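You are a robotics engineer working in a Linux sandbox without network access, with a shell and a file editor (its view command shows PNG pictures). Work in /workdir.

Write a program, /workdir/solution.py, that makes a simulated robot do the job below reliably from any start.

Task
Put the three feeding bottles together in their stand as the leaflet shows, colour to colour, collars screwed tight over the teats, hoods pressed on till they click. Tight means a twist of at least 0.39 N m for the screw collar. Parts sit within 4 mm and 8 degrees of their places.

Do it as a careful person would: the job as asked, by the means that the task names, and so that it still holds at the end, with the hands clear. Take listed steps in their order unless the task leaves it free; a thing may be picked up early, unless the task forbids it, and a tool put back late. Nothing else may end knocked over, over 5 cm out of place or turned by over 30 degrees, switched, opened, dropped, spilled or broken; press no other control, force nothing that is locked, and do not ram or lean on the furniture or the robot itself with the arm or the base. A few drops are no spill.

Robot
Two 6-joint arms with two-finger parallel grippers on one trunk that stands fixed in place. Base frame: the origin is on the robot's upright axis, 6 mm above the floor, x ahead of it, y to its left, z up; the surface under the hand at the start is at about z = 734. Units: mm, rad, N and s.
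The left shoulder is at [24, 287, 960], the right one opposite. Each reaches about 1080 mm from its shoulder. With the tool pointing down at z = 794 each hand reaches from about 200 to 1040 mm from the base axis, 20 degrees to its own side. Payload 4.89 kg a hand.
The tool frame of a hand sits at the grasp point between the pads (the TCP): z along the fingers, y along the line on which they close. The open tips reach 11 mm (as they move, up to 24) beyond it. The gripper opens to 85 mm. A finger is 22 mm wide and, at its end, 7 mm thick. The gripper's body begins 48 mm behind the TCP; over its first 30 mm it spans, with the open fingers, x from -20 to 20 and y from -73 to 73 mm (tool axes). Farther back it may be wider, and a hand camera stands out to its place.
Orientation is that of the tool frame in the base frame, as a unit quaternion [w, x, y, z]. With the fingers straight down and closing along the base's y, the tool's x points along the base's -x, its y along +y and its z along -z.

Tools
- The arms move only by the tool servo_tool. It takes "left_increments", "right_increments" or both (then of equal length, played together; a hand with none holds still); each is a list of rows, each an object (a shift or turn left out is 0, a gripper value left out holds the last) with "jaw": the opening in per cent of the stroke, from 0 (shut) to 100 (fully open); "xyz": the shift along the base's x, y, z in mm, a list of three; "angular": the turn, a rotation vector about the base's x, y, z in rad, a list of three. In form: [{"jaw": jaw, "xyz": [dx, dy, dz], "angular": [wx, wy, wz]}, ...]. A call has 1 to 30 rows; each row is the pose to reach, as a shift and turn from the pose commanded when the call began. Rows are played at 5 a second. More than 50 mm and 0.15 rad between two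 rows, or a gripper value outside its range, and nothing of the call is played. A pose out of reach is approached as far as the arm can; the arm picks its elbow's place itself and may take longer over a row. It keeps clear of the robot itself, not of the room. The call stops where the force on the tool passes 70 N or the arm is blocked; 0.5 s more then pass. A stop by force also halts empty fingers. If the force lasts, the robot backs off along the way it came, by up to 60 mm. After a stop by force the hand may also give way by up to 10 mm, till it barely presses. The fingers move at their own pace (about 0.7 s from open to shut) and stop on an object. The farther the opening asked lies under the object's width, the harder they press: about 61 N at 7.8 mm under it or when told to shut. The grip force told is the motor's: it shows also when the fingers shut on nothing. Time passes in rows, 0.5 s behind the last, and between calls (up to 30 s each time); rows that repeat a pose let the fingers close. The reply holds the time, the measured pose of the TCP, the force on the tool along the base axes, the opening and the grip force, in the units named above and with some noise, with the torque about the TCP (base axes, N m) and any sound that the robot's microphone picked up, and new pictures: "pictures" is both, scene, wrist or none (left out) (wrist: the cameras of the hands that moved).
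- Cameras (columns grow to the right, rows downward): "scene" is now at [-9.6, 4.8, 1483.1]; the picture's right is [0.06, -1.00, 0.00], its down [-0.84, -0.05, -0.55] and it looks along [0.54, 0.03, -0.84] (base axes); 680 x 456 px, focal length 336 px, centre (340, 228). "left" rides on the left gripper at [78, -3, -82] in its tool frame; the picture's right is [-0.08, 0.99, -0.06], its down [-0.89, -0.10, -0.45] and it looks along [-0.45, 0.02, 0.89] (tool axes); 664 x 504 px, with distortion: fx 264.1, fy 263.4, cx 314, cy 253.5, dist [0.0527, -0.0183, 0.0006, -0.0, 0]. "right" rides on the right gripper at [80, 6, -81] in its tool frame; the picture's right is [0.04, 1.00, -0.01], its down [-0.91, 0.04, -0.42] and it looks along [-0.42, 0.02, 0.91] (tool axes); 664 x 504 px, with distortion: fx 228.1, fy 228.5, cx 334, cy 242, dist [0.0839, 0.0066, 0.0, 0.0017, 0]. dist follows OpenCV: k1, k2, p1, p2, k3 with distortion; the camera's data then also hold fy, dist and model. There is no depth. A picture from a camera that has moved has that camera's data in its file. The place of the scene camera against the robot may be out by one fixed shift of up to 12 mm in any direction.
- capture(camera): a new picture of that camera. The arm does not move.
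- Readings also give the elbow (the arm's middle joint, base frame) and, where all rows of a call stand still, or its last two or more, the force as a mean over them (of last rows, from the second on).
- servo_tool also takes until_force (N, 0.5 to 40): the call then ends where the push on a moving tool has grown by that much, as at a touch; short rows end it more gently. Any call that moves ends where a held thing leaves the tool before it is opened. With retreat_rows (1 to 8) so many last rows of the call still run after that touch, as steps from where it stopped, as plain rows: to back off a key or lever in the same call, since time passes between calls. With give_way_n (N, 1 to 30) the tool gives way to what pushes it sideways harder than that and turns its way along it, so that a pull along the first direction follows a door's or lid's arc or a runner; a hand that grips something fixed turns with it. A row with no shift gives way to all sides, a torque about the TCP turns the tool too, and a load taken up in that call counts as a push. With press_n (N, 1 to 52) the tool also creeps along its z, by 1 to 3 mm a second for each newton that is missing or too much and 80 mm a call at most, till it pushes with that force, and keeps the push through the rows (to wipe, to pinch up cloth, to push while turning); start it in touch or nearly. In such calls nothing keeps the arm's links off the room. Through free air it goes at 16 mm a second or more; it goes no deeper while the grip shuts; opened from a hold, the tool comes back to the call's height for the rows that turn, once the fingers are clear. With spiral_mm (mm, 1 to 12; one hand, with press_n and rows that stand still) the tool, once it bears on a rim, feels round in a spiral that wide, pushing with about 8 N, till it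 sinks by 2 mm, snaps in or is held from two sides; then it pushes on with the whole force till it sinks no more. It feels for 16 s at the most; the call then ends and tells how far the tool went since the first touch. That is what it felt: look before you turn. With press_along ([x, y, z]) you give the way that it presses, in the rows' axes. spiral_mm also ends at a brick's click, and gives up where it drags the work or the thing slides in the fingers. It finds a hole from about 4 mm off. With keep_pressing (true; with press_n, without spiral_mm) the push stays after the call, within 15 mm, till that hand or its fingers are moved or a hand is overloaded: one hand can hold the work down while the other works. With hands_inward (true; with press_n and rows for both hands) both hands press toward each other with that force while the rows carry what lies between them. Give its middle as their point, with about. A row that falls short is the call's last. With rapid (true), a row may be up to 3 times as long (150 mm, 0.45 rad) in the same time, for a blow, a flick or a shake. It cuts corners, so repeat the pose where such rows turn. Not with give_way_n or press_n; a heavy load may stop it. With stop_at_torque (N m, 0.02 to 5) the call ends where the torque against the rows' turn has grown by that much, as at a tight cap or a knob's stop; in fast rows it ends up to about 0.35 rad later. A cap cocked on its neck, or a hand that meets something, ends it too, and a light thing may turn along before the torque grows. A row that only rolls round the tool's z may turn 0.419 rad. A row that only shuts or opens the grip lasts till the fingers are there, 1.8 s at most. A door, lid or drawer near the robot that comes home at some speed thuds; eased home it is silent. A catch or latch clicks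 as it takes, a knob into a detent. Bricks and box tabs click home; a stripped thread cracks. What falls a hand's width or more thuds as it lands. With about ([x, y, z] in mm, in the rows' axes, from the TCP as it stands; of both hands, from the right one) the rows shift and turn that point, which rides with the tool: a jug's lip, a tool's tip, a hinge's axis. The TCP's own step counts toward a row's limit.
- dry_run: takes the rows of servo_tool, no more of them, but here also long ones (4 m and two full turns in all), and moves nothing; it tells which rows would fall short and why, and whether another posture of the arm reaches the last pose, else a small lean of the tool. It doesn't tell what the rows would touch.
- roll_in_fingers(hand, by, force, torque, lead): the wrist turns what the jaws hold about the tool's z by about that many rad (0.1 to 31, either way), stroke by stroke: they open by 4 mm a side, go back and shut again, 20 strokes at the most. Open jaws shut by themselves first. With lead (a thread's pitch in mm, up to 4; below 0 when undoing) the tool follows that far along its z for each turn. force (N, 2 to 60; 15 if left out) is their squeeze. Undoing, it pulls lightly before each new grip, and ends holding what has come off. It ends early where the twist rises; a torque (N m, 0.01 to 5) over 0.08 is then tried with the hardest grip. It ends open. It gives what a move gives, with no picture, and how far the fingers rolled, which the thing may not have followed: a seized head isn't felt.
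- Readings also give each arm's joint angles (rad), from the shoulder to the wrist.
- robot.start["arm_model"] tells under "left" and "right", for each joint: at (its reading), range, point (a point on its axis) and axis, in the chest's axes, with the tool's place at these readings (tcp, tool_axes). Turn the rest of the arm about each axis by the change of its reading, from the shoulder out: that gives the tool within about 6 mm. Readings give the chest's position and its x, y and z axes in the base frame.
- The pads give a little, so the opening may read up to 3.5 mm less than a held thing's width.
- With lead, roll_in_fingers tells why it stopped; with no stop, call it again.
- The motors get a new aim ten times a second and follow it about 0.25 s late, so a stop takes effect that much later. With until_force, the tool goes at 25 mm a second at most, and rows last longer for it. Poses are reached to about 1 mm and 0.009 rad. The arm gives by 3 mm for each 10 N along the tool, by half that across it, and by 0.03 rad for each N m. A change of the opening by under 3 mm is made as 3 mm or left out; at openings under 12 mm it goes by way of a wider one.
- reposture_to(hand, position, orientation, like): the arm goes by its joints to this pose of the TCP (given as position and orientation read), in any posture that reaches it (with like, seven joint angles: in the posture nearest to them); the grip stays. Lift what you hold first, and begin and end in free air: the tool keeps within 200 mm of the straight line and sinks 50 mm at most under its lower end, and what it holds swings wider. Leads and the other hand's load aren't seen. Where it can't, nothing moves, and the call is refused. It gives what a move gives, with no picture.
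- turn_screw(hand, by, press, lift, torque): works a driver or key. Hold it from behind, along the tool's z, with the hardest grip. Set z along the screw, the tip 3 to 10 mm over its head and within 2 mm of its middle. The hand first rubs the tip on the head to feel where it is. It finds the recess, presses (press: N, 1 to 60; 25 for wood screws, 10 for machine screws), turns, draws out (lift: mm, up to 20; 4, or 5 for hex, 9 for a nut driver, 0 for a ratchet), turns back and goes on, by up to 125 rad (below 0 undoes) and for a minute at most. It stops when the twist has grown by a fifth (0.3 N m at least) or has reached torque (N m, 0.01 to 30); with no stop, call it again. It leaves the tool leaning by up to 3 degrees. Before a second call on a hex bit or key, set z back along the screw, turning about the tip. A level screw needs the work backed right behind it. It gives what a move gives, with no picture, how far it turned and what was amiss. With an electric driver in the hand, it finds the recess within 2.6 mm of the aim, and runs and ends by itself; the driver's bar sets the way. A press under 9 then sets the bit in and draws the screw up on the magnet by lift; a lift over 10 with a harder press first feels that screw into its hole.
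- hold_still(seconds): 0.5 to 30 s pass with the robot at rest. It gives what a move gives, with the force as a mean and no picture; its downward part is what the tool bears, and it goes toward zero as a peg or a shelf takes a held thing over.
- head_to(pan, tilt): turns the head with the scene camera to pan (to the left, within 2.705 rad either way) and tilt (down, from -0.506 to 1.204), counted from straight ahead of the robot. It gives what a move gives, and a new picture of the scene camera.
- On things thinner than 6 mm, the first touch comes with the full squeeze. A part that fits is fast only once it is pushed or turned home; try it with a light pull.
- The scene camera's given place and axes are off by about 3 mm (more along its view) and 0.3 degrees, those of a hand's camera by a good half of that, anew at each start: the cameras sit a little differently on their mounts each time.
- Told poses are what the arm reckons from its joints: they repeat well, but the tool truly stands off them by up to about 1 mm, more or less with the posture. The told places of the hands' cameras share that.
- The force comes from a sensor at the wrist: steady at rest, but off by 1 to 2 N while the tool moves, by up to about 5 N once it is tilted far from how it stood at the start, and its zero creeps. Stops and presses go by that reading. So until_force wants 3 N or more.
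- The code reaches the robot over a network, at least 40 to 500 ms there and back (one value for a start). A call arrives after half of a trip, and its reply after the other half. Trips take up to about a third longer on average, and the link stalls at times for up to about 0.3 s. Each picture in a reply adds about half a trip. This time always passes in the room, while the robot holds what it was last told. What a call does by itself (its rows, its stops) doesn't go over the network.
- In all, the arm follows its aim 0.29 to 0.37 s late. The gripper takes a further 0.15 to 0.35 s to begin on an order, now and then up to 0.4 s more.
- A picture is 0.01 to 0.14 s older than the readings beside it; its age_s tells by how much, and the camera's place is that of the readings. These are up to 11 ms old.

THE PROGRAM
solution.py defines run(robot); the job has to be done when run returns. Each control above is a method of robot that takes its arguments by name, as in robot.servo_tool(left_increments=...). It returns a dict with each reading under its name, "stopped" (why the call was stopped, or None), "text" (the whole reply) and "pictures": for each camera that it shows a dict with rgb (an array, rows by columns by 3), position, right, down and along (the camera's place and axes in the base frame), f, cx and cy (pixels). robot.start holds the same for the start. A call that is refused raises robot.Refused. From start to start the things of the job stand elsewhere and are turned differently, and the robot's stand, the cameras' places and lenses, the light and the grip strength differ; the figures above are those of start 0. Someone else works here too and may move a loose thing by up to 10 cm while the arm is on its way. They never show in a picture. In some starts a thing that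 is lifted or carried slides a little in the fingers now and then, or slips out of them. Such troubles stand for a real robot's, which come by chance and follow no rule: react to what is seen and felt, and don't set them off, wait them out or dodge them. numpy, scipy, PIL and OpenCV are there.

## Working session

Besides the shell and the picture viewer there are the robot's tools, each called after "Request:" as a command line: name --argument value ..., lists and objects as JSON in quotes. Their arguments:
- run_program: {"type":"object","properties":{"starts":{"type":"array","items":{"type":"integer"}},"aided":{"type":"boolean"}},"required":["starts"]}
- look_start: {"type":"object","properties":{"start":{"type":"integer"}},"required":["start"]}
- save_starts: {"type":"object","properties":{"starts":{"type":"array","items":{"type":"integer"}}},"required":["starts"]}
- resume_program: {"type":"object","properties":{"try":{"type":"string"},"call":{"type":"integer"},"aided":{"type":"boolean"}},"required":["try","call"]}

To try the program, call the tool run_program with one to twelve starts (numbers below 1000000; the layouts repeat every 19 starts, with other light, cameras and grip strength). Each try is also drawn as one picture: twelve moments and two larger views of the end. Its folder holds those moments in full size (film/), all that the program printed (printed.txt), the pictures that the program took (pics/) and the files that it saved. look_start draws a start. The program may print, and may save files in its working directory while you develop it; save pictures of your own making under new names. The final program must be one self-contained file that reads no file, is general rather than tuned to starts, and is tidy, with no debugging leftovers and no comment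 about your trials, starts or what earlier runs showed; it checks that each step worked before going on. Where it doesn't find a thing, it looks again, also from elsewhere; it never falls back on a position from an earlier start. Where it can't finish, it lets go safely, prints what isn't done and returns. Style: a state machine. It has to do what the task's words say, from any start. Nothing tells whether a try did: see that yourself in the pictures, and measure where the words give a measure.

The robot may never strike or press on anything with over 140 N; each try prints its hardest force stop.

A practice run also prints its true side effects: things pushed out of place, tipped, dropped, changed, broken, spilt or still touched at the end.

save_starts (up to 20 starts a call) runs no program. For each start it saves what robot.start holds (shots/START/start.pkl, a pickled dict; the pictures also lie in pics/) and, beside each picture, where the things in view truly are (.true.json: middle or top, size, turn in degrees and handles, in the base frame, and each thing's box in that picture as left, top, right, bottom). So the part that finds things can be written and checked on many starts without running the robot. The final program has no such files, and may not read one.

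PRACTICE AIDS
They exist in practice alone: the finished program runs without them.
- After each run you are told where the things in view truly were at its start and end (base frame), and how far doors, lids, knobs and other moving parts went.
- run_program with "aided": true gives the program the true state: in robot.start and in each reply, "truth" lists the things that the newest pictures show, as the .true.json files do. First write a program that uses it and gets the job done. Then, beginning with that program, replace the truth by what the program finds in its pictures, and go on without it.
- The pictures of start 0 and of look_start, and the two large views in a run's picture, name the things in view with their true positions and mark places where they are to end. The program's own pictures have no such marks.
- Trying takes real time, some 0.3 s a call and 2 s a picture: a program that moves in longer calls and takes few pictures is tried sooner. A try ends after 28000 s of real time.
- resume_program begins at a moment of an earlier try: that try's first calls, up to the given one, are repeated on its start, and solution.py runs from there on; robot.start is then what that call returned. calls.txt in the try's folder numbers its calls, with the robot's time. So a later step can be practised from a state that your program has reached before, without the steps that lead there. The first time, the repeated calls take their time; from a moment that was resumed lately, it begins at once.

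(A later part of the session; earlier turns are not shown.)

```bash
cd /workdir && cat src/25_* src/27_* src/30_* src/35_*
```

```text
# ---------------------------------------------------------------- the stand

@dataclass
class Stand:
    """The stand's pose: the middle of its foot, which lies on the table, its turn and its scale."""
    foot: np.ndarray
    yaw: float
    scale: float

    @classmethod
    def of(cls, values):
        return cls(np.array(values[:3]), values[3], values[4])

    def values(self):
        return np.array([*self.foot, self.yaw, self.scale])

    def axes(self):
        return np.array([heading(self.yaw), heading(self.yaw + np.pi / 2), UP])

    def to_base(self, local):
        return self.foot + self.scale * np.asarray(local) @ self.axes()

    def to_local(self, points):
        return (points - self.foot) @ self.axes().T / self.scale

    def well(self, colour, height=0.0):
        return self.to_base([WELL_X[colour], WELL_Y, height])

    def distance(self, points):
        """How far the points are from the stand's block."""
        local = self.to_local(points)
        beyond = np.concatenate([np.abs(local[..., :2]) - STAND_HALF, local[..., 2:] - STAND_HEIGHT], axis=-1)
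        return self.scale * box_distance(beyond)


class StandModel:
    """The outlines on the stand's top. Parameters: those of Stand, then perhaps a camera's mount error."""

    def __init__(self):
        self.rings = []
        for colour, x in WELL_X.items():
            for channel, y, radius, count, steepness in ((colour, DOT_Y, DOT_RADIUS, 16, 4.0),
                                                         ("dark", WELL_Y, WELL_RADIUS, 37, 6.0)):
                out = heading(np.arange(count) * 2 * np.pi / count)
                self.rings.append(Outline(channel, [x, y, STAND_HEIGHT] + radius * out,
                                          np.cross(UP, out), out, steepness))

    def outlines(self, values, view):
        eye = Stand.of(values).to_local(view.position)
        lines = list(self.rings)
        for k, sign in product((0, 1), (1, -1)):
            out, along = sign * np.eye(3)[k], np.eye(3)[1 - k]
            height = STAND_HEIGHT if eye @ out < STAND_HALF[k] else 0.0
            steps = np.arange(4 - STAND_HALF[1 - k], STAND_HALF[1 - k] - 3, 6.0)[:, None]
            points = STAND_HALF[k] * out + steps * along + height * UP
            lines.append(Outline("light", points, along, out, 8.0))
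        return lines

    @staticmethod
    def project(values, view, points):
        return view.project(Stand.of(values).to_base(points), values[5:] if len(values) > 5 else None)


def level_grid(middle, half, cell):
    """Points in a level rectangle: rows run along y, columns along x."""
    x, y = np.meshgrid(np.arange(-half[0], half[0] + 1, cell), np.arange(-half[1], half[1] + 1, cell))
    return middle + np.stack([x, y, np.zeros_like(x)], axis=-1)


def usual_light(view, grid):
    """The median brightness of a view over a grid of points."""
    pixels = view.project(grid)
    return np.median(np.append(view.sample(view.light, pixels)[view.shows(pixels)], 1.0))


def stand_guesses(view, middle, half, scales=(0.92, 1.0, 1.08)):
    """Rough poses of the stand within a rectangle on the table, the likeliest first."""
    cell, border = 4.0, 176.0
    grid = level_grid(middle + STAND_HEIGHT * UP, np.add(half, border), cell)
    table = usual_light(view, level_grid(middle, half, 20.0))
    plan = np.log(np.clip(view.sample(view.light, view.project(grid), table) / table, 0.9, 3.0))
    patch = level_grid(np.zeros(3), (border, border), cell)
    guesses = []
    for scale, yaw in product(scales, np.arange(0, np.pi, np.pi / 36)):
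        local = Stand(np.zeros(3), yaw, scale).to_local(patch)
        outside = (np.abs(local[..., :2]) - STAND_HALF).max(axis=-1)
        in_well = np.min([np.hypot(local[..., 0] - x, local[..., 1]) for x in WELL_X.values()], axis=0) < WELL_RADIUS
        match = correlate(plan, (outside < 0) - 0.6 * in_well, outside < 22)
        row, column = np.unravel_index(match.argmax(), match.shape)
        foot = at_height(grid[row + len(patch) // 2, column + len(patch) // 2], middle[2])
        guesses.append((float(match.max()), Stand(foot, yaw, scale)))
    distinct = []
    for match, stand in sorted(guesses, key=lambda guess: -guess[0]):
        if match > 0.4 and all(level_distance(stand.foot, other.foot) > 120 for other in distinct):
            distinct.append(stand)
    return distinct


def match_stand(view, guess, spread):
    """The stand's pose in a close view, tried both ways round, and the share of it that fits."""
    fits = [fit_outlines(StandModel(), [view], replace(guess, yaw=guess.yaw + turn).values(), spread,
                         (12, 8, 5, 3, 2)) for turn in (0.0, np.pi)]
    values, share = max(fits, key=lambda fit: fit[1])
    return Stand.of(values), share


def triangulate_stand(views, guess):
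    """The stand's pose from a view from above, with its height from a second view."""
    eye = views[0].position
    guesses = stand_guesses(views[0], guess.foot, (120, 120))
    stand, _ = match_stand(views[0], guesses[0] if guesses else guess, [20, 20, 0, 0.2, 0.1])
    fits = [fit_outlines(StandModel(), views[:2], [*eye + k * (stand.foot - eye), stand.yaw, k * stand.scale],
                         [5, 5, 5, 0.05, 0.03], (6, 3)) for k in np.linspace(0.88, 1.12, 13)]
    return Stand.of(max(fits, key=lambda fit: fit[1])[0])


@dataclass
class Leaflet:
    """The card that leans back on the table: the middle of its front edge, the way it leans, and half its width."""
    foot: np.ndarray
    yaw: float
    half_width: float
    DEPTH, HEIGHT, LEAN = 230.0, 300.0, 0.5

    def to_local(self, points):
        return (points - self.foot) @ np.array([heading(self.yaw), heading(self.yaw + np.pi / 2), UP]).T

    def distance(self, points):
        back, aside, up = np.moveaxis(self.to_local(points), -1, 0)
        before = up * np.sin(self.LEAN) - back * np.cos(self.LEAN)
        profile = np.max([before, back - self.DEPTH, up - self.HEIGHT], axis=0)
        return box_distance(np.stack([profile, np.abs(aside) - self.half_width], axis=-1)) - 5


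def find_leaflet(view, stand):
    """The leaflet, found by its bright front edge and corners against the table, or None."""
    cell, half = 6.0, np.array([222.0, 300.0])
    grid = level_grid(stand.foot + (200, 0, 0), half + (210, 360), cell)
    patch = level_grid(np.zeros(3), half, cell)
    table = usual_light(view, level_grid(stand.foot, (250, 400), 20.0))
    plan = np.log(np.clip(view.sample(view.light, view.project(grid), table) / table, 1.0, 2.0))
    plan[stand.distance(grid) < 25] = 0.0
    best, leaflet = 0.5, None
    for half_width, yaw in product(np.arange(170, 241, 10.0), np.radians(np.arange(-36, 37, 3))):
        back, aside, _ = np.moveaxis(Leaflet(np.zeros(3), yaw, half_width).to_local(patch), -1, 0)
        beyond = np.abs(aside) - half_width
        match = correlate(plan, (back > 0) & (beyond < 0), (np.abs(back - 10) < 50) & (beyond < 50))
        if match.max() > best:
            row, column = np.unravel_index(match.argmax(), match.shape)
            foot = grid[row + patch.shape[0] // 2, column + patch.shape[1] // 2]
            best, leaflet = match.max(), Leaflet(foot, yaw, half_width)
    return leaflet


# ---------------------------------------------------------------- the parts

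class Shape:
    """A body of revolution at scale 1.

    Its corners are (radius, height) pairs that run outwards along the foot, up the outside
    and back in. bands lists the faces that have the part's colour, if not all do.
    """

    def __init__(self, corners, bands=None):
        self.corners = np.array(corners, float)
        self.radius, self.height = self.corners.max(axis=0)
        self.faces = np.diff(self.corners, axis=0)
        self.normals = unit(self.faces[:, ::-1] * [1, -1])
        self.levels = (self.normals * self.corners[:-1]).sum(axis=1)
        self.bands = np.arange(len(self.faces)) if bands is None else np.array(bands)
        rims = [(radius * out + height * UP, np.cross(UP, out)) for radius, height in self.corners[1:] if radius > 0
                for out in heading(np.linspace(0, 2 * np.pi, 8 + int(2 * radius), endpoint=False))]
        self.rims = np.array(rims)

    def face_seen(self, eye, points):
        """The face that the ray from the eye through each point meets first, or -1."""
        rays = unit(points - eye)[:, None, :]
        across, up = self.normals.T
        rest = self.levels - up * eye[2]
        square, mixed = (rays[..., :2] ** 2).sum(axis=-1), rays[..., :2] @ eye[:2]
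        a = across ** 2 * square - (up * rays[..., 2]) ** 2 + 1e-12
        b = across ** 2 * mixed + up * rays[..., 2] * rest
        c = across ** 2 * (eye[:2] @ eye[:2]) - rest ** 2
        root = np.sqrt(np.maximum(b * b - a * c, 0))
        depth = np.stack([(-b - root) / a, (-b + root) / a])
        r = np.sqrt(np.abs(square * depth ** 2 + 2 * mixed * depth + eye[:2] @ eye[:2])) - self.corners[:-1, 0]
        z = eye[2] + depth * rays[..., 2] - self.corners[:-1, 1]
        along = (r * self.faces[:, 0] + z * self.faces[:, 1]) / (self.faces ** 2).sum(axis=1)
        met = (depth > 0) & (np.abs(r * across + z * up) < 0.01) & (np.abs(along - 0.5) <= 0.5)
        depth = np.where(met, depth, np.inf).min(axis=0)
        return np.where(met.any(axis=(0, 2)), depth.argmin(axis=1), -1)

    def coloured(self, eye, points):
        return np.isin(self.face_seen(eye, points), self.bands)

    def edges(self, eye, width):
        """Points, tangents and outward normals where the colour ends, for at least this width on both sides."""
        candidates = [self.rims]
        for corner, face, (across, up), level in zip(self.corners, self.faces, self.normals, self.levels):
            grazing = (level - up * eye[2]) / (across * np.hypot(eye[0], eye[1]) + 1e-9)
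            if abs(grazing) < 1:
                steps = corner + np.linspace(0, 1, 2 + int(np.linalg.norm(face) / 2.5))[1:-1, None] * face
                for out in heading(np.arctan2(eye[1], eye[0]) + np.arccos(grazing) * np.array([1, -1])):
                    points = steps @ [out, UP]
                    candidates.append(np.stack(np.broadcast_arrays(points, unit(face @ [out, UP])), axis=1))
        points, tangents = np.concatenate(candidates).transpose(1, 0, 2)
        normals = unit(np.cross(tangents, points - eye))
        for step in (0.03, width):
            side = 1.0 * self.coloured(eye, points - step * normals) - self.coloured(eye, points + step * normals)
            points, tangents, normals = (v[side != 0] for v in (points, tangents, normals * side[:, None]))
        return points, tangents, normals


SHAPES = {
    "bottle": Shape([(0, 0), (27.0, 0), (27.3, 4.5), (27.2, 15.0), (27.3, 67.4), (27.5, 70.0), (23.1, 75.5),
                     (21.1, 78.0), (20.5, 95.0), (0, 95.0)], bands=(2, 4, 5)),
    "teat": Shape([(0, 0), (16.0, 0), (16.0, 5.6), (20.3, 5.6), (20.4, 8.3), (14.0, 8.3), (14.0, 21.0),
                   (6.4, 29.8), (4.8, 37.0), (6.0, 41.6), (3.5, 46.3), (0, 46.3)]),
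    "collar": Shape([(22.0, 0), (27.0, 0), (27.1, 16.9), (23.1, 16.9), (23.1, 21.6), (21.6, 23.3), (18.6, 23.0),
                     (15.2, 15.5), (22.0, 15.0), (22.0, 0)]),
    "hood": Shape([(0, 0), (26.4, 0), (26.5, 30.0), (23.7, 39.8), (13.5, 46.4), (0, 46.4)]),
}


@dataclass(eq=False)
class Part:
    """A part and its pose: the middle of its foot, and its axis from the foot to the top."""
    kind: str
    colour: str
    scale: float
    foot: np.ndarray
    axis: np.ndarray = field(default_factory=UP.copy)

    @property
    def shape(self):
        return SHAPES[self.kind]

    @property
    def radius(self):
        return self.scale * self.shape.radius

    @property
    def height(self):
        return self.scale * self.shape.height

    @property
    def middle(self):
        return self.foot + self.axis * self.height / 2

    @property
    def tilt(self):
        return float(np.arccos(np.clip(self.axis[2], -1, 1)))

    def extent(self, sign):
        """The height of its highest (1) or lowest (-1) point."""
        reach = self.shape.corners @ [np.sin(self.tilt), sign * self.axis[2]]
        return self.foot[2] + sign * self.scale * reach.max()

    def resting(self, place, axis=UP):
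        """The same part with its middle over a place, lying on that place's level."""
        turned = replace(self, foot=place - axis * self.height / 2, axis=axis)
        return replace(turned, foot=turned.foot + (place[2] - turned.extent(-1)) * UP)

    def axes(self):
        side = unit(np.cross(self.axis, np.eye(3)[np.abs(self.axis).argmin()]))
        return np.array([side, np.cross(self.axis, side), self.axis])

    def to_local(self, points):
        return (points - self.foot) @ self.axes().T / self.scale

    def distance(self, points):
        """How far the points are from the cylinder round the part."""
        along = (points - self.middle) @ self.axis
        across = np.sqrt(np.abs(((points - self.middle) ** 2).sum(axis=-1) - along ** 2))
        return box_distance(np.stack([across - self.radius, np.abs(along) - self.height / 2], axis=-1))

    def spheres(self):
        """Small spheres along the rims of that cylinder."""
        ring = (self.radius - 5) * heading(np.arange(8) * np.pi / 4) @ self.axes()
        centres = np.vstack([self.foot + height * self.axis + ring for height in (5, self.height - 5)])
        return np.column_stack([centres, np.full(len(centres), 6.0)])


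class PartModel:
    """A part's coloured outline. Parameters: a shift, and a turn about the pivot, in the given axes.

    squash is the share of its width, along the second of these axes, that a grip leaves it.
    """

    def __init__(self, part, axes=np.eye(3), pivot=None, squash=1.0):
        self.part, self.axes = part, axes
        self.pivot = part.middle if pivot is None else pivot
        self.squash = axes.T @ np.diag([1.0, squash, 1.0]) @ axes

    def turn(self, values):
        return Rotation.from_rotvec(values[3:] @ self.axes).as_matrix()

    def moved(self, values, points):
        return (points - self.pivot) @ self.squash @ self.turn(values).T + self.pivot + values[:3] @ self.axes

    def posed(self, values):
        return replace(self.part, foot=self.moved(values, self.part.foot), axis=self.turn(values) @ self.part.axis)

    def outlines(self, values, view):
        part, own = self.part, self.part.axes()
        eye = (view.position - self.pivot - values[:3] @ self.axes) @ self.turn(values) @ np.linalg.inv(self.squash)
        width = min(2.5 / view.pixels_per_mm(part.middle), 4.0)
        points, tangents, outwards = part.shape.edges(part.to_local(eye + self.pivot), width)
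        points = part.foot + part.scale * points @ own
        seen = ~view.hides(self.moved(values, points))
        return [Outline(part.colour, points[seen], tangents[seen] @ own, outwards[seen] @ own, 2.0)]

    def project(self, values, view, points):
        return view.project(self.moved(values, points))

    def fit(self, views, spread, reaches=(6, 4, 2, 2)):
        """The part as the pictures show it, and the share of its outline that fits."""
        values, share = fit_outlines(self, views, np.zeros(6), spread, reaches)
        return self.posed(values), share


def compare(part, view, slack=0.0):
    """How like the picture the part is, at the best place within slack on its level, and the part there."""
    cell = 2.5
    sight = unit(part.middle - view.position)
    across = unit(np.cross(sight, view.axes[1]))
    own, more = int((np.hypot(part.radius, part.height / 2) + 8) / cell), int(slack / cell)
    steps = cell * np.arange(-own - more, own + more + 1)
    grid = part.middle + np.stack(np.meshgrid(steps, steps), axis=-1) @ [across, np.cross(sight, across)]
    inner = grid[more:len(grid) - more, more:len(grid) - more]
    faces = part.shape.face_seen(part.to_local(view.position), part.to_local(inner).reshape(-1, 3))
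    faces = faces.reshape(inner.shape[:2])
    seen = view.sees(inner)
    if seen[faces >= 0].sum() <= 0.7 * (faces >= 0).sum():
        return None, part
    window = cv2.dilate(np.uint8(faces >= 0), cv2.getStructuringElement(cv2.MORPH_ELLIPSE, (9, 9))) * seen
    pattern = cv2.GaussianBlur(np.float32(np.isin(faces, part.shape.bands)), (0, 0), 0.6)
    tint = cv2.GaussianBlur(view.sample(view.tint(part.colour), view.project(grid)), (0, 0), 0.5)
    match = correlate(tint, pattern, window)
    row, column = np.unravel_index(match.argmax(), match.shape)
    middle = view.on_level(view.project(grid[row + own, column + own]), part.middle[2])
    return float(match.max()), replace(part, foot=part.foot + middle - part.middle)


def likeness(part, views):
    """How like the part is in the views that show it. The worst third may have it covered, and is left out."""
    scores = [compare(part, view)[0] for view in views if view.sees(part.middle)]
    scores = sorted(score for score in scores if score is not None)
    return float(np.mean(scores[len(scores) // 3:])) if len(scores) > 1 else 0.85 * sum(scores)


def resting_axes(kind):
    """The ways in which a part can lie, upright first, as one list of axes for each tilt."""
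    return [[np.cos(tilt) * UP + np.sin(tilt) * heading(yaw)
             for yaw in np.linspace(0, 2 * np.pi, 12 if np.sin(tilt) > 0.1 else 1, endpoint=False)]
            for tilt in np.radians(RESTING_TILTS[kind])]


def sightings(wanted, views, stand, known):
    """Loose parts like the wanted ones that the views show and no known part explains, the likeliest first."""
    table = stand.foot[2]
    blobs = [(view, colour, pixel) for view in views for colour in HUES
             if any(part.colour == colour for part in wanted) for pixel in view.blobs(colour, table + 25)]
    blobs.sort(key=lambda blob: abs(level_distance(blob[0].on_level(blob[2], table), blob[0].position) - 120))
    found = []
    for view, colour, pixel in blobs:
        ray = np.linspace(view.on_level(pixel, table), view.on_level(pixel, table + 160), 40)
        sure = known + [part for score, part in found if score > 0.87]
        if not on_table(ray[0]) or any(p.colour == colour and p.distance(ray).min() < 2 for p in sure):
            continue
        for part in {part.kind: part for part in wanted if part.colour == colour}.values():
            for axes in resting_axes(part.kind):
                tries = []
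                for axis in axes:
                    level = part.resting(ray[0], axis).middle[2]
                    guess = part.resting(at_height(view.on_level(pixel, level), table), axis)
                    tries.append(compare(guess, view, part.height / 2.5))
                score, guess = max(tries, key=lambda one: one[0] or 0)
                if (score or 0) > 0.55:
                    showing = [other for other in views if other.sees(guess.middle)]
                    guess, _ = PartModel(guess).fit(showing, [5, 5, 0, 0, 0, 0.2], (6, 3, 2))
                    found.append((likeness(guess, showing), guess))
    return sorted((one for one in found if one[0] > 0.6), key=first, reverse=True)


def find_parts(wanted, views, stand, known):
    """The likeliest sighting of each wanted part, no two of them in one place."""
    missing, parts = [(part.kind, part.colour) for part in wanted], []
    for _, part in sightings(wanted, views, stand, known):
        if (part.kind, part.colour) in missing and all(other.distance(part.middle) > 5 for other in parts):
            missing.remove((part.kind, part.colour))
            parts.append(part)
    return parts


def closest_pose(rough, views, stand):
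    """The pose that fits close views of a part best, however it lies, or None if it is not there."""
    guesses = [part for _, part in sightings([rough], views, stand, []) if level_distance(part.middle, rough.middle) < 35]
    fits = []
    for guess in [rough] + guesses[:6]:
        resting, share = PartModel(guess).fit(views, [5, 5, 0, 0, 0, 0.2], (8, 4, 2, 2))
        fits.append((share + 0.1, resting))
        leaning, share = PartModel(resting).fit(views, [5, 5, 5, 0.2, 0.2, 0.2], (8, 6, 4, 2, 2))
        fits.append((share, leaning))
    share, part = max(fits, key=first)
    return part if share > 0.5 else None
```

```bash
cd /workdir && cat src/40_* src/45_* src/50_*
```

```text
# ---------------------------------------------------------------- moving an arm

class Arm:
    """One arm: its moves, its grip, its camera and the part that it carries."""

    def __init__(self, robot, side, readings):
        self.robot, self.side, self.readings = robot, side, readings
        self.linkage = Linkage(np.add(readings["arm_model"][side]["point"][0], readings["chest position"]))
        self.mount_error = np.zeros(6)
        self.load = None
        self.heard_snap = False

    def reading(self, name):
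        return np.array(self.readings[f"{self.side}_{name}"], float)

    @property
    def hand(self):
        axes = Rotation.from_quat(np.roll(self.reading("orientation"), -1)).as_matrix().T
        return Hand(self.reading("position"), axes, float(np.clip(self.reading("finger_gap"), 0, FULL_GAP)))

    def servo(self, rows, **options):
        """Play rows. Returns whether the call ended at a touch or twist that was asked for."""
        reply = self.robot.servo_tool(**{f"{self.side}_increments": rows}, **options)
        self.readings.update(reply)
        sounds = [line for line in reply["text"].splitlines() if "heard" in line]
        self.heard_snap |= any("snap" in line or "click" in line for line in sounds)
        stopped = reply.get("stopped")
        if stopped and "left the tool" in stopped:
            self.load = None
            raise Setback("a part slipped out of the fingers")
        if stopped and not options.keys() & {"until_force", "stop_at_torque", "press_n"}:
            raise Setback(f"the {self.side} arm {stopped}")
        return bool(stopped)

    def rows_to(self, poses):
        here = self.hand
        return [{"xyz": (pose.position - here.position).tolist(),
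                 "angular": Rotation.from_matrix(pose.axes.T @ here.axes).as_rotvec().tolist()} for pose in poses]

    def follow(self, poses, **options):
        """Go through the poses, in as few calls as their number and their turn allow."""
        while poses:
            rows = list(takewhile(lambda row: np.linalg.norm(row["angular"]) < 2.9, self.rows_to(poses[:30])))
            if self.servo(rows, **options):
                return True
            poses = poses[len(rows):]
            if poses:
                poses = self.line(self.hand, poses[0]) + poses[1:]
        return False

    def line(self, start, goal, step=42.0):
        """Poses that lead straight to the goal, turning the way that the wrist's range allows."""
        begin, end = (np.array([*pose.position, self.linkage.unwound_yaw(pose), pose.pitch]) for pose in (start, goal))
        count = max(np.linalg.norm((end - begin)[:3]) / step, np.linalg.norm((end - begin)[3:]) / 0.135, 1)
        return [Hand.at(pose[:3], *pose[3:], goal.gap) for pose in np.linspace(begin, end, int(np.ceil(count)) + 1)[1:]]

    def move(self, goal, step=42.0, **options):
        return self.follow(self.line(self.hand, goal, step), **options)

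    def feel_to(self, goal, step=5.0):
        """Go slowly to the goal or to the first touch. Returns how much of the way is left."""
        self.move(goal, step, until_force=4.0 if step < 3 else 6.0)
        return float(np.linalg.norm(goal.position - self.hand.position))

    def press(self, force, rows, **options):
        self.servo([{"xyz": [0.0, 0.0, 0.0]}] * rows, press_n=force, press_along=[0.0, 0.0, -1.0], **options)

    def ease(self):
        """Take the push off whatever the tool bears on."""
        push = self.reading("contact_force")[2]
        if push > 5:
            self.servo([{"xyz": [0.0, 0.0, 0.3 * push]}])

    def grip(self, gap):
        self.servo([{"jaw": float(np.clip(100 * gap / FULL_GAP, 0, 100))}])

    def open_to(self, gap):
        if abs(self.hand.gap - gap) > 2.5:
            self.grip(gap)
        self.load = None

    def look(self):
        self.servo([{"xyz": [0.0, 0.0, 0.0]}], pictures="wrist")
        return View(self.readings["pictures"][self.side], self.hand, self.mount_error)

    def within_reach(self, hand):
        """The pose, shifted on its level towards the middle of the arm's range as far as need be."""
        out = (hand.position - self.linkage.base) * [1, 1, 0]
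        way = 550 * unit(out) - out
        shifted = (hand.shifted(share * way) for share in np.linspace(0, 1, 40))
        return next((pose for pose in shifted if self.linkage.slack(pose) >= 0), hand)

    def take_up(self, part):
        """Note a part as gripped. The pads have centred it between them."""
        load = in_hand(part, self.hand)
        self.load = replace(load, foot=load.foot * [1, 0, 1], axis=unit(load.axis * [1, 0, 1]))

    def spheres(self, hand):
        load = [] if self.load is None else [carried(self.load, hand).spheres()]
        return np.vstack([self.linkage.spheres(hand), *load])


# ---------------------------------------------------------------- grasps

def in_hand(part, hand):
    """The part in the tool's frame."""
    return replace(part, foot=hand.to_local(part.foot), axis=hand.axes @ part.axis)


def carried(load, hand):
    """A part given in the tool's frame, in the base frame."""
    return replace(load, foot=hand.to_base(load.foot), axis=load.axis @ hand.axes)


def fit_in_hand(load, view, start, reaches):
    """How a load has slid and turned between the pads, and the share of its outline that then fits."""
    hand = view.hand
    squash = min(hand.gap / (29.2 * load.scale), 1.0) if load.kind == "teat" else 1.0
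    model = PartModel(carried(load, hand), hand.axes, hand.to_base(12 * UP), squash)
    guess = model.posed(np.array([start[0], 0, start[1], 0, start[2], 0]))
    part, share = PartModel(guess, hand.axes, model.pivot, squash).fit([view], [4, 1, 4, 0, 0.08, 0], reaches)
    return share, in_hand(part, hand)


def seen_in_hand(load, view):
    """The load as it now sits in the fingers, or None if the picture does not tell."""
    fits = []
    for slide, turn in product((0, -4, 4, -8, 8), (0, -0.17, 0.17)):
        share, seen = fit_in_hand(load, view, (slide, slide, turn), (8, 5, 3, 2, 2))
        fits.append((share + 0.05 * (slide == turn == 0), seen))
        if share > 0.85:
            break
    share, seen = max(fits, key=first)
    return seen if share > 0.5 else None


def has_slid(load, view):
    share, seen = fit_in_hand(load, view, np.zeros(3), (6, 3, 2))
    return share < 0.35 or abs(seen.foot[0] - load.foot[0]) > 1.5 or abs(seen.foot[2] - load.foot[2]) > 3


def upright_pitch(load):
    """The pitch of the hand at which its load is upright."""
    return float(np.arctan2(-load.axis[0], -load.axis[2]))


def delivering(load, foot, yaw, pitch=None):
    """The pose of the hand that brings its load's foot to a place, opened as for letting go."""
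    hand = Hand.at(foot, yaw, upright_pitch(load) if pitch is None else pitch, open_gap(load))
    return hand.shifted(foot - carried(load, hand).foot)


def open_gap(part):
    return 2 * part.radius + 13


def end_grasp(part, yaw, pitch=0.0):
    """The grasp along a part's axis: a bottle by its neck, a teat just over its flange."""
    height = {"bottle": 78 * part.scale + 22, "teat": 10 * part.scale + 23, "collar": 23.0, "hood": 28.0}[part.kind]
    return Hand.at(part.foot + height * part.axis, yaw, pitch, open_gap(part))


def slanting_grasp(part, yaw, pitch):
    """A grasp of a part that has tipped over, with the fingertips just clear of what it lies on."""
    hand = Hand.at(part.foot, yaw, pitch, open_gap(part))
    height = {"bottle": 45 - 18 * part.axis @ hand.axes[2], "teat": 13.0, "collar": 9.0, "hood": 17.0}[part.kind]
    centre = part.foot + height * part.scale * part.axis
    tips = centre[2] - finger_reach(1.3 * part.radius) * np.cos(pitch) - 11 * abs(np.sin(pitch))
    back = max(6.0, (part.extent(-1) + 2.0 - tips) / np.cos(pitch))
    return replace(hand, position=centre - back * hand.axes[2])


def setting_down_pitch(load):
    """The pitch at which to set a load down: upright if that can be, else on its side."""
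    upright = upright_pitch(load)
    if abs(upright - np.clip(upright, *PITCH_RANGE)) > 0.4:
        upright -= np.sign(upright) * np.pi / 2
    return float(np.clip(upright, *PITCH_RANGE))


def grasps(part):
    """Ways to take a part, each with a cost for how far it is from setting the part upright with ease."""
    yaws = np.arange(0, 2 * np.pi, np.pi / 12)
    if part.tilt < 0.1:
        return [(end_grasp(part, yaw), 0.0) for yaw in yaws]
    lean = np.arctan2(part.axis[1], part.axis[0])
    if part.tilt < 0.6:
        return [(end_grasp(part, lean, -part.tilt), 0.0), (end_grasp(part, lean + np.pi, part.tilt), 0.0)]
    ways = []
    for yaw, pitch in product(yaws if part.tilt > 3.0 else (lean, lean + np.pi), np.linspace(*PITCH_RANGE, 15)):
        hand = slanting_grasp(part, yaw, pitch)
        load = in_hand(part, hand)
        final = setting_down_pitch(load)
        left = abs(upright_pitch(load) - final)
        ways.append((hand, 25 * left + 6 * (pitch + 0.2) ** 2 + 6 * (final + 0.2) ** 2))
    return ways


# ---------------------------------------------------------------- what is known, and plans

class Bench:
    """What is known of the things on the table, and which steps are done."""

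    def __init__(self):
        self.stand = None
        self.leaflet = None
        self.loose = []
        self.area = None
        self.progress = dict.fromkeys(COLOURS, 0)

    @property
    def table(self):
        return TABLE_GUESS if self.stand is None else self.stand.foot[2]

    def place(self, step, colour):
        """The part of a step, where that step leaves it."""
        kind = PART_OF.get(step, step)
        return Part(kind, "amber" if kind == "teat" else colour, self.stand.scale,
                    self.stand.well(colour, FOOT_HEIGHT[step]))

    def fitted(self, colours=COLOURS):
        return [self.place(step, colour) for colour in colours for step in STEPS[:self.progress[colour]]]

    def pending(self):
        return [(step, colour) for index, step in enumerate(STEPS) for colour in COLOURS
                if index >= self.progress[colour]]

    def wanted(self):
        return [self.place(step, colour) for step, colour in self.pending() if step in SHAPES]

    def things(self, but=None):
        """All obstacles, but for a part and whatever shares its place."""
        parts = [part for part in self.loose + self.fitted()
                 if but is None or level_distance(part.middle, but.middle) > 20]
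        return parts + [thing for thing in (self.stand, self.leaflet) if thing is not None]

    def clearance(self, spheres, things):
        """The least room between spheres and things. All but the fingers must clear the table, too."""
        centres, radii = spheres[:, :3], spheres[:, 3]
        over_table = np.where(radii > 15, centres[:, 2] - self.table, np.inf)
        return float((np.min([over_table] + [thing.distance(centres) for thing in things], axis=0) - radii).min())

    def merit(self, arm, hand, things):
        """How good a pose is for its room and its reach."""
        slack = min(arm.linkage.slack(hand), arm.linkage.slack(hand.shifted(45 * UP)))
        if slack < 0:
            return -np.inf
        room = self.clearance(arm.linkage.spheres(hand), things)
        twist = abs(wrap(hand.yaw - arm.linkage.azimuth(hand)))
        return min(room, 20.0) + 3 * min(room - 3, 0.0) + min(slack, 50.0) / 5 - 2 * twist

    def route(self, arm, goal, other):
        """Poses from where the hand is to the goal, or to the nearest roomy place over it."""
        things, others = self.things(), other.spheres(other.hand)
        floor = max([part.extent(1) for part in self.loose], default=self.table) + 15
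        line = [arm.hand] + arm.line(arm.hand, replace(goal, gap=max(goal.gap, arm.hand.gap)))
        heights = []
        for hand in line:
            while hand.position[2] < self.table + 430:
                spheres = arm.spheres(arm.within_reach(hand))
                if min(self.clearance(spheres, things), gap_between(spheres, others)) > 20 \
                        and (spheres[:, 2] - spheres[:, 3]).min() > floor:
                    break
                hand = hand.shifted(8 * UP)
            heights.append(hand.position[2])
        heights[1:-1] = np.max([heights[:-2], heights[1:-1], heights[2:]], axis=0)
        heights = np.minimum(np.maximum.accumulate(heights), np.maximum.accumulate(heights[::-1])[::-1])
        poses = [arm.hand]
        for hand, z in zip(line, heights):
            poses += arm.line(poses[-1], arm.within_reach(replace(hand, position=at_height(hand.position, z))), 48.0)
        return poses[1:]

    def best_delivery(self, arm, load, place):
        """The merit and the pose with which an arm best brings its load to a place."""
        things = self.things(but=place)
        poses = [delivering(load, place.foot, yaw) for yaw in self.stand.yaw + np.arange(0, 2 * np.pi, np.pi / 8)]
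        return max(((self.merit(arm, pose, things), pose) for pose in poses), key=first)

    def best_grasp(self, arm, part):
        things = self.things(but=part)
        return max(((self.merit(arm, hand, things) - cost, hand) for hand, cost in grasps(part)), key=first)

    def carry_merit(self, arm, part, place):
        """How well an arm can take a part and bring it to its place; much less if it has to hand it on."""
        delivery, _ = self.best_delivery(arm, in_hand(place, end_grasp(place, 0.0)), place)
        return self.best_grasp(arm, part)[0] + max(delivery, -40.0) * (1.0 if part.tilt < 0.6 else 0.05)

    def free_spot(self, arm, takers):
        """The pose in which to set a load down on the table, where one of the takers can reach it."""
        things, pitch = self.things(), setting_down_pitch(arm.load)
        spots = level_grid(self.stand.foot, (400, 600), 25.0).reshape(-1, 3)
        inside = np.array([cv2.pointPolygonTest(self.area, (x, y), True) for x, y, _ in spots.tolist()])
        room = np.min([thing.distance(spots + 10 * UP) for thing in things], axis=0)
        worth = (np.minimum(room, 85) + np.minimum(inside, 60) / 2
                 - np.linalg.norm(spots - arm.hand.position, axis=1) / 15) / 3
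        ways = []
        for index in np.argsort(-worth):
            spot = spots[index]
            if inside[index] < 0 or room[index] < 45 or not any(reaches(taker, spot) for taker in takers):
                continue
            for yaw in np.arange(0, 2 * np.pi, np.pi / 6):
                hand = delivering(arm.load, spot, yaw, pitch)
                part = carried(arm.load, hand)
                hand = hand.shifted(part.resting(spot, part.axis).foot - part.foot)
                if np.isfinite(merit := self.merit(arm, hand, things)):
                    ways.append((merit + worth[index], hand))
            if len(ways) > 300:
                break
        if not ways:
            raise Setback("there is no room to set a part down")
        return max(ways, key=first)[1]

    def screwing_plans(self, arms, colour, things):
        """Ways for one hand to hold a bottle from the side while the other turns its collar, the best first."""
        collar, plans = self.place("tighten", colour), []
        for holder, turner in (arms, arms[::-1]):
            middle = turner.linkage.azimuth(end_grasp(collar, 0.0))
            turns = [end_grasp(collar, yaw) for yaw in middle + np.arange(-2.8, 2.81, 0.2)]
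            if turner.linkage.slack(turns[len(turns) // 2].shifted(70 * UP)) < 0:
                continue
            turning = [turner.linkage.spheres(hand) for hand in turns]
            free = np.array([self.clearance(spheres, things) for spheres in turning])
            for yaw, pitch in product(self.stand.yaw + np.arange(0, 2 * np.pi, np.pi / 18), HOLDING_PITCHES):
                hold = Hand.at(self.stand.well(colour, 53.0), yaw, pitch, open_gap(collar))
                hold = hold.shifted(-8 * hold.axes[2])
                slack = min(holder.linkage.slack(hold), holder.linkage.slack(hold.shifted(140 * UP)))
                if slack < 0:
                    continue
                holding = holder.linkage.spheres(hold)
                room = self.clearance(holding[holding[:, 3] > 10], things)
                if room < 3:
                    continue
                between = np.minimum([gap_between(holding, spheres) for spheres in turning], free)
                strokes = np.lib.stride_tricks.sliding_window_view(between, 8).min(axis=1)
                if strokes.max() > 0:
                    merit = min(room, 20.0) + min(strokes.max(), 10.0) + min(slack, 60.0) / 6
                    plans.append((merit, ScrewingPlan(holder, hold, turner, turns[strokes.argmax() + 7].yaw, 1.4)))
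        return [plan for _, plan in sorted(plans, key=first, reverse=True)]


@dataclass
class ScrewingPlan:
    """Who holds the bottle and how, who turns, and from which yaw and how far each stroke goes."""
    holder: Arm
    hold: Hand
    turner: Arm
    yaw: float
    stroke: float


def reaches(arm, spot):
    """Whether an arm can work from above at a spot with some ease."""
    low = Hand.at(spot + 20 * UP, 0.0)
    low = low.turned(arm.linkage.azimuth(low))
    return min(arm.linkage.slack(low), arm.linkage.slack(low.shifted(190 * UP))) > 30
```

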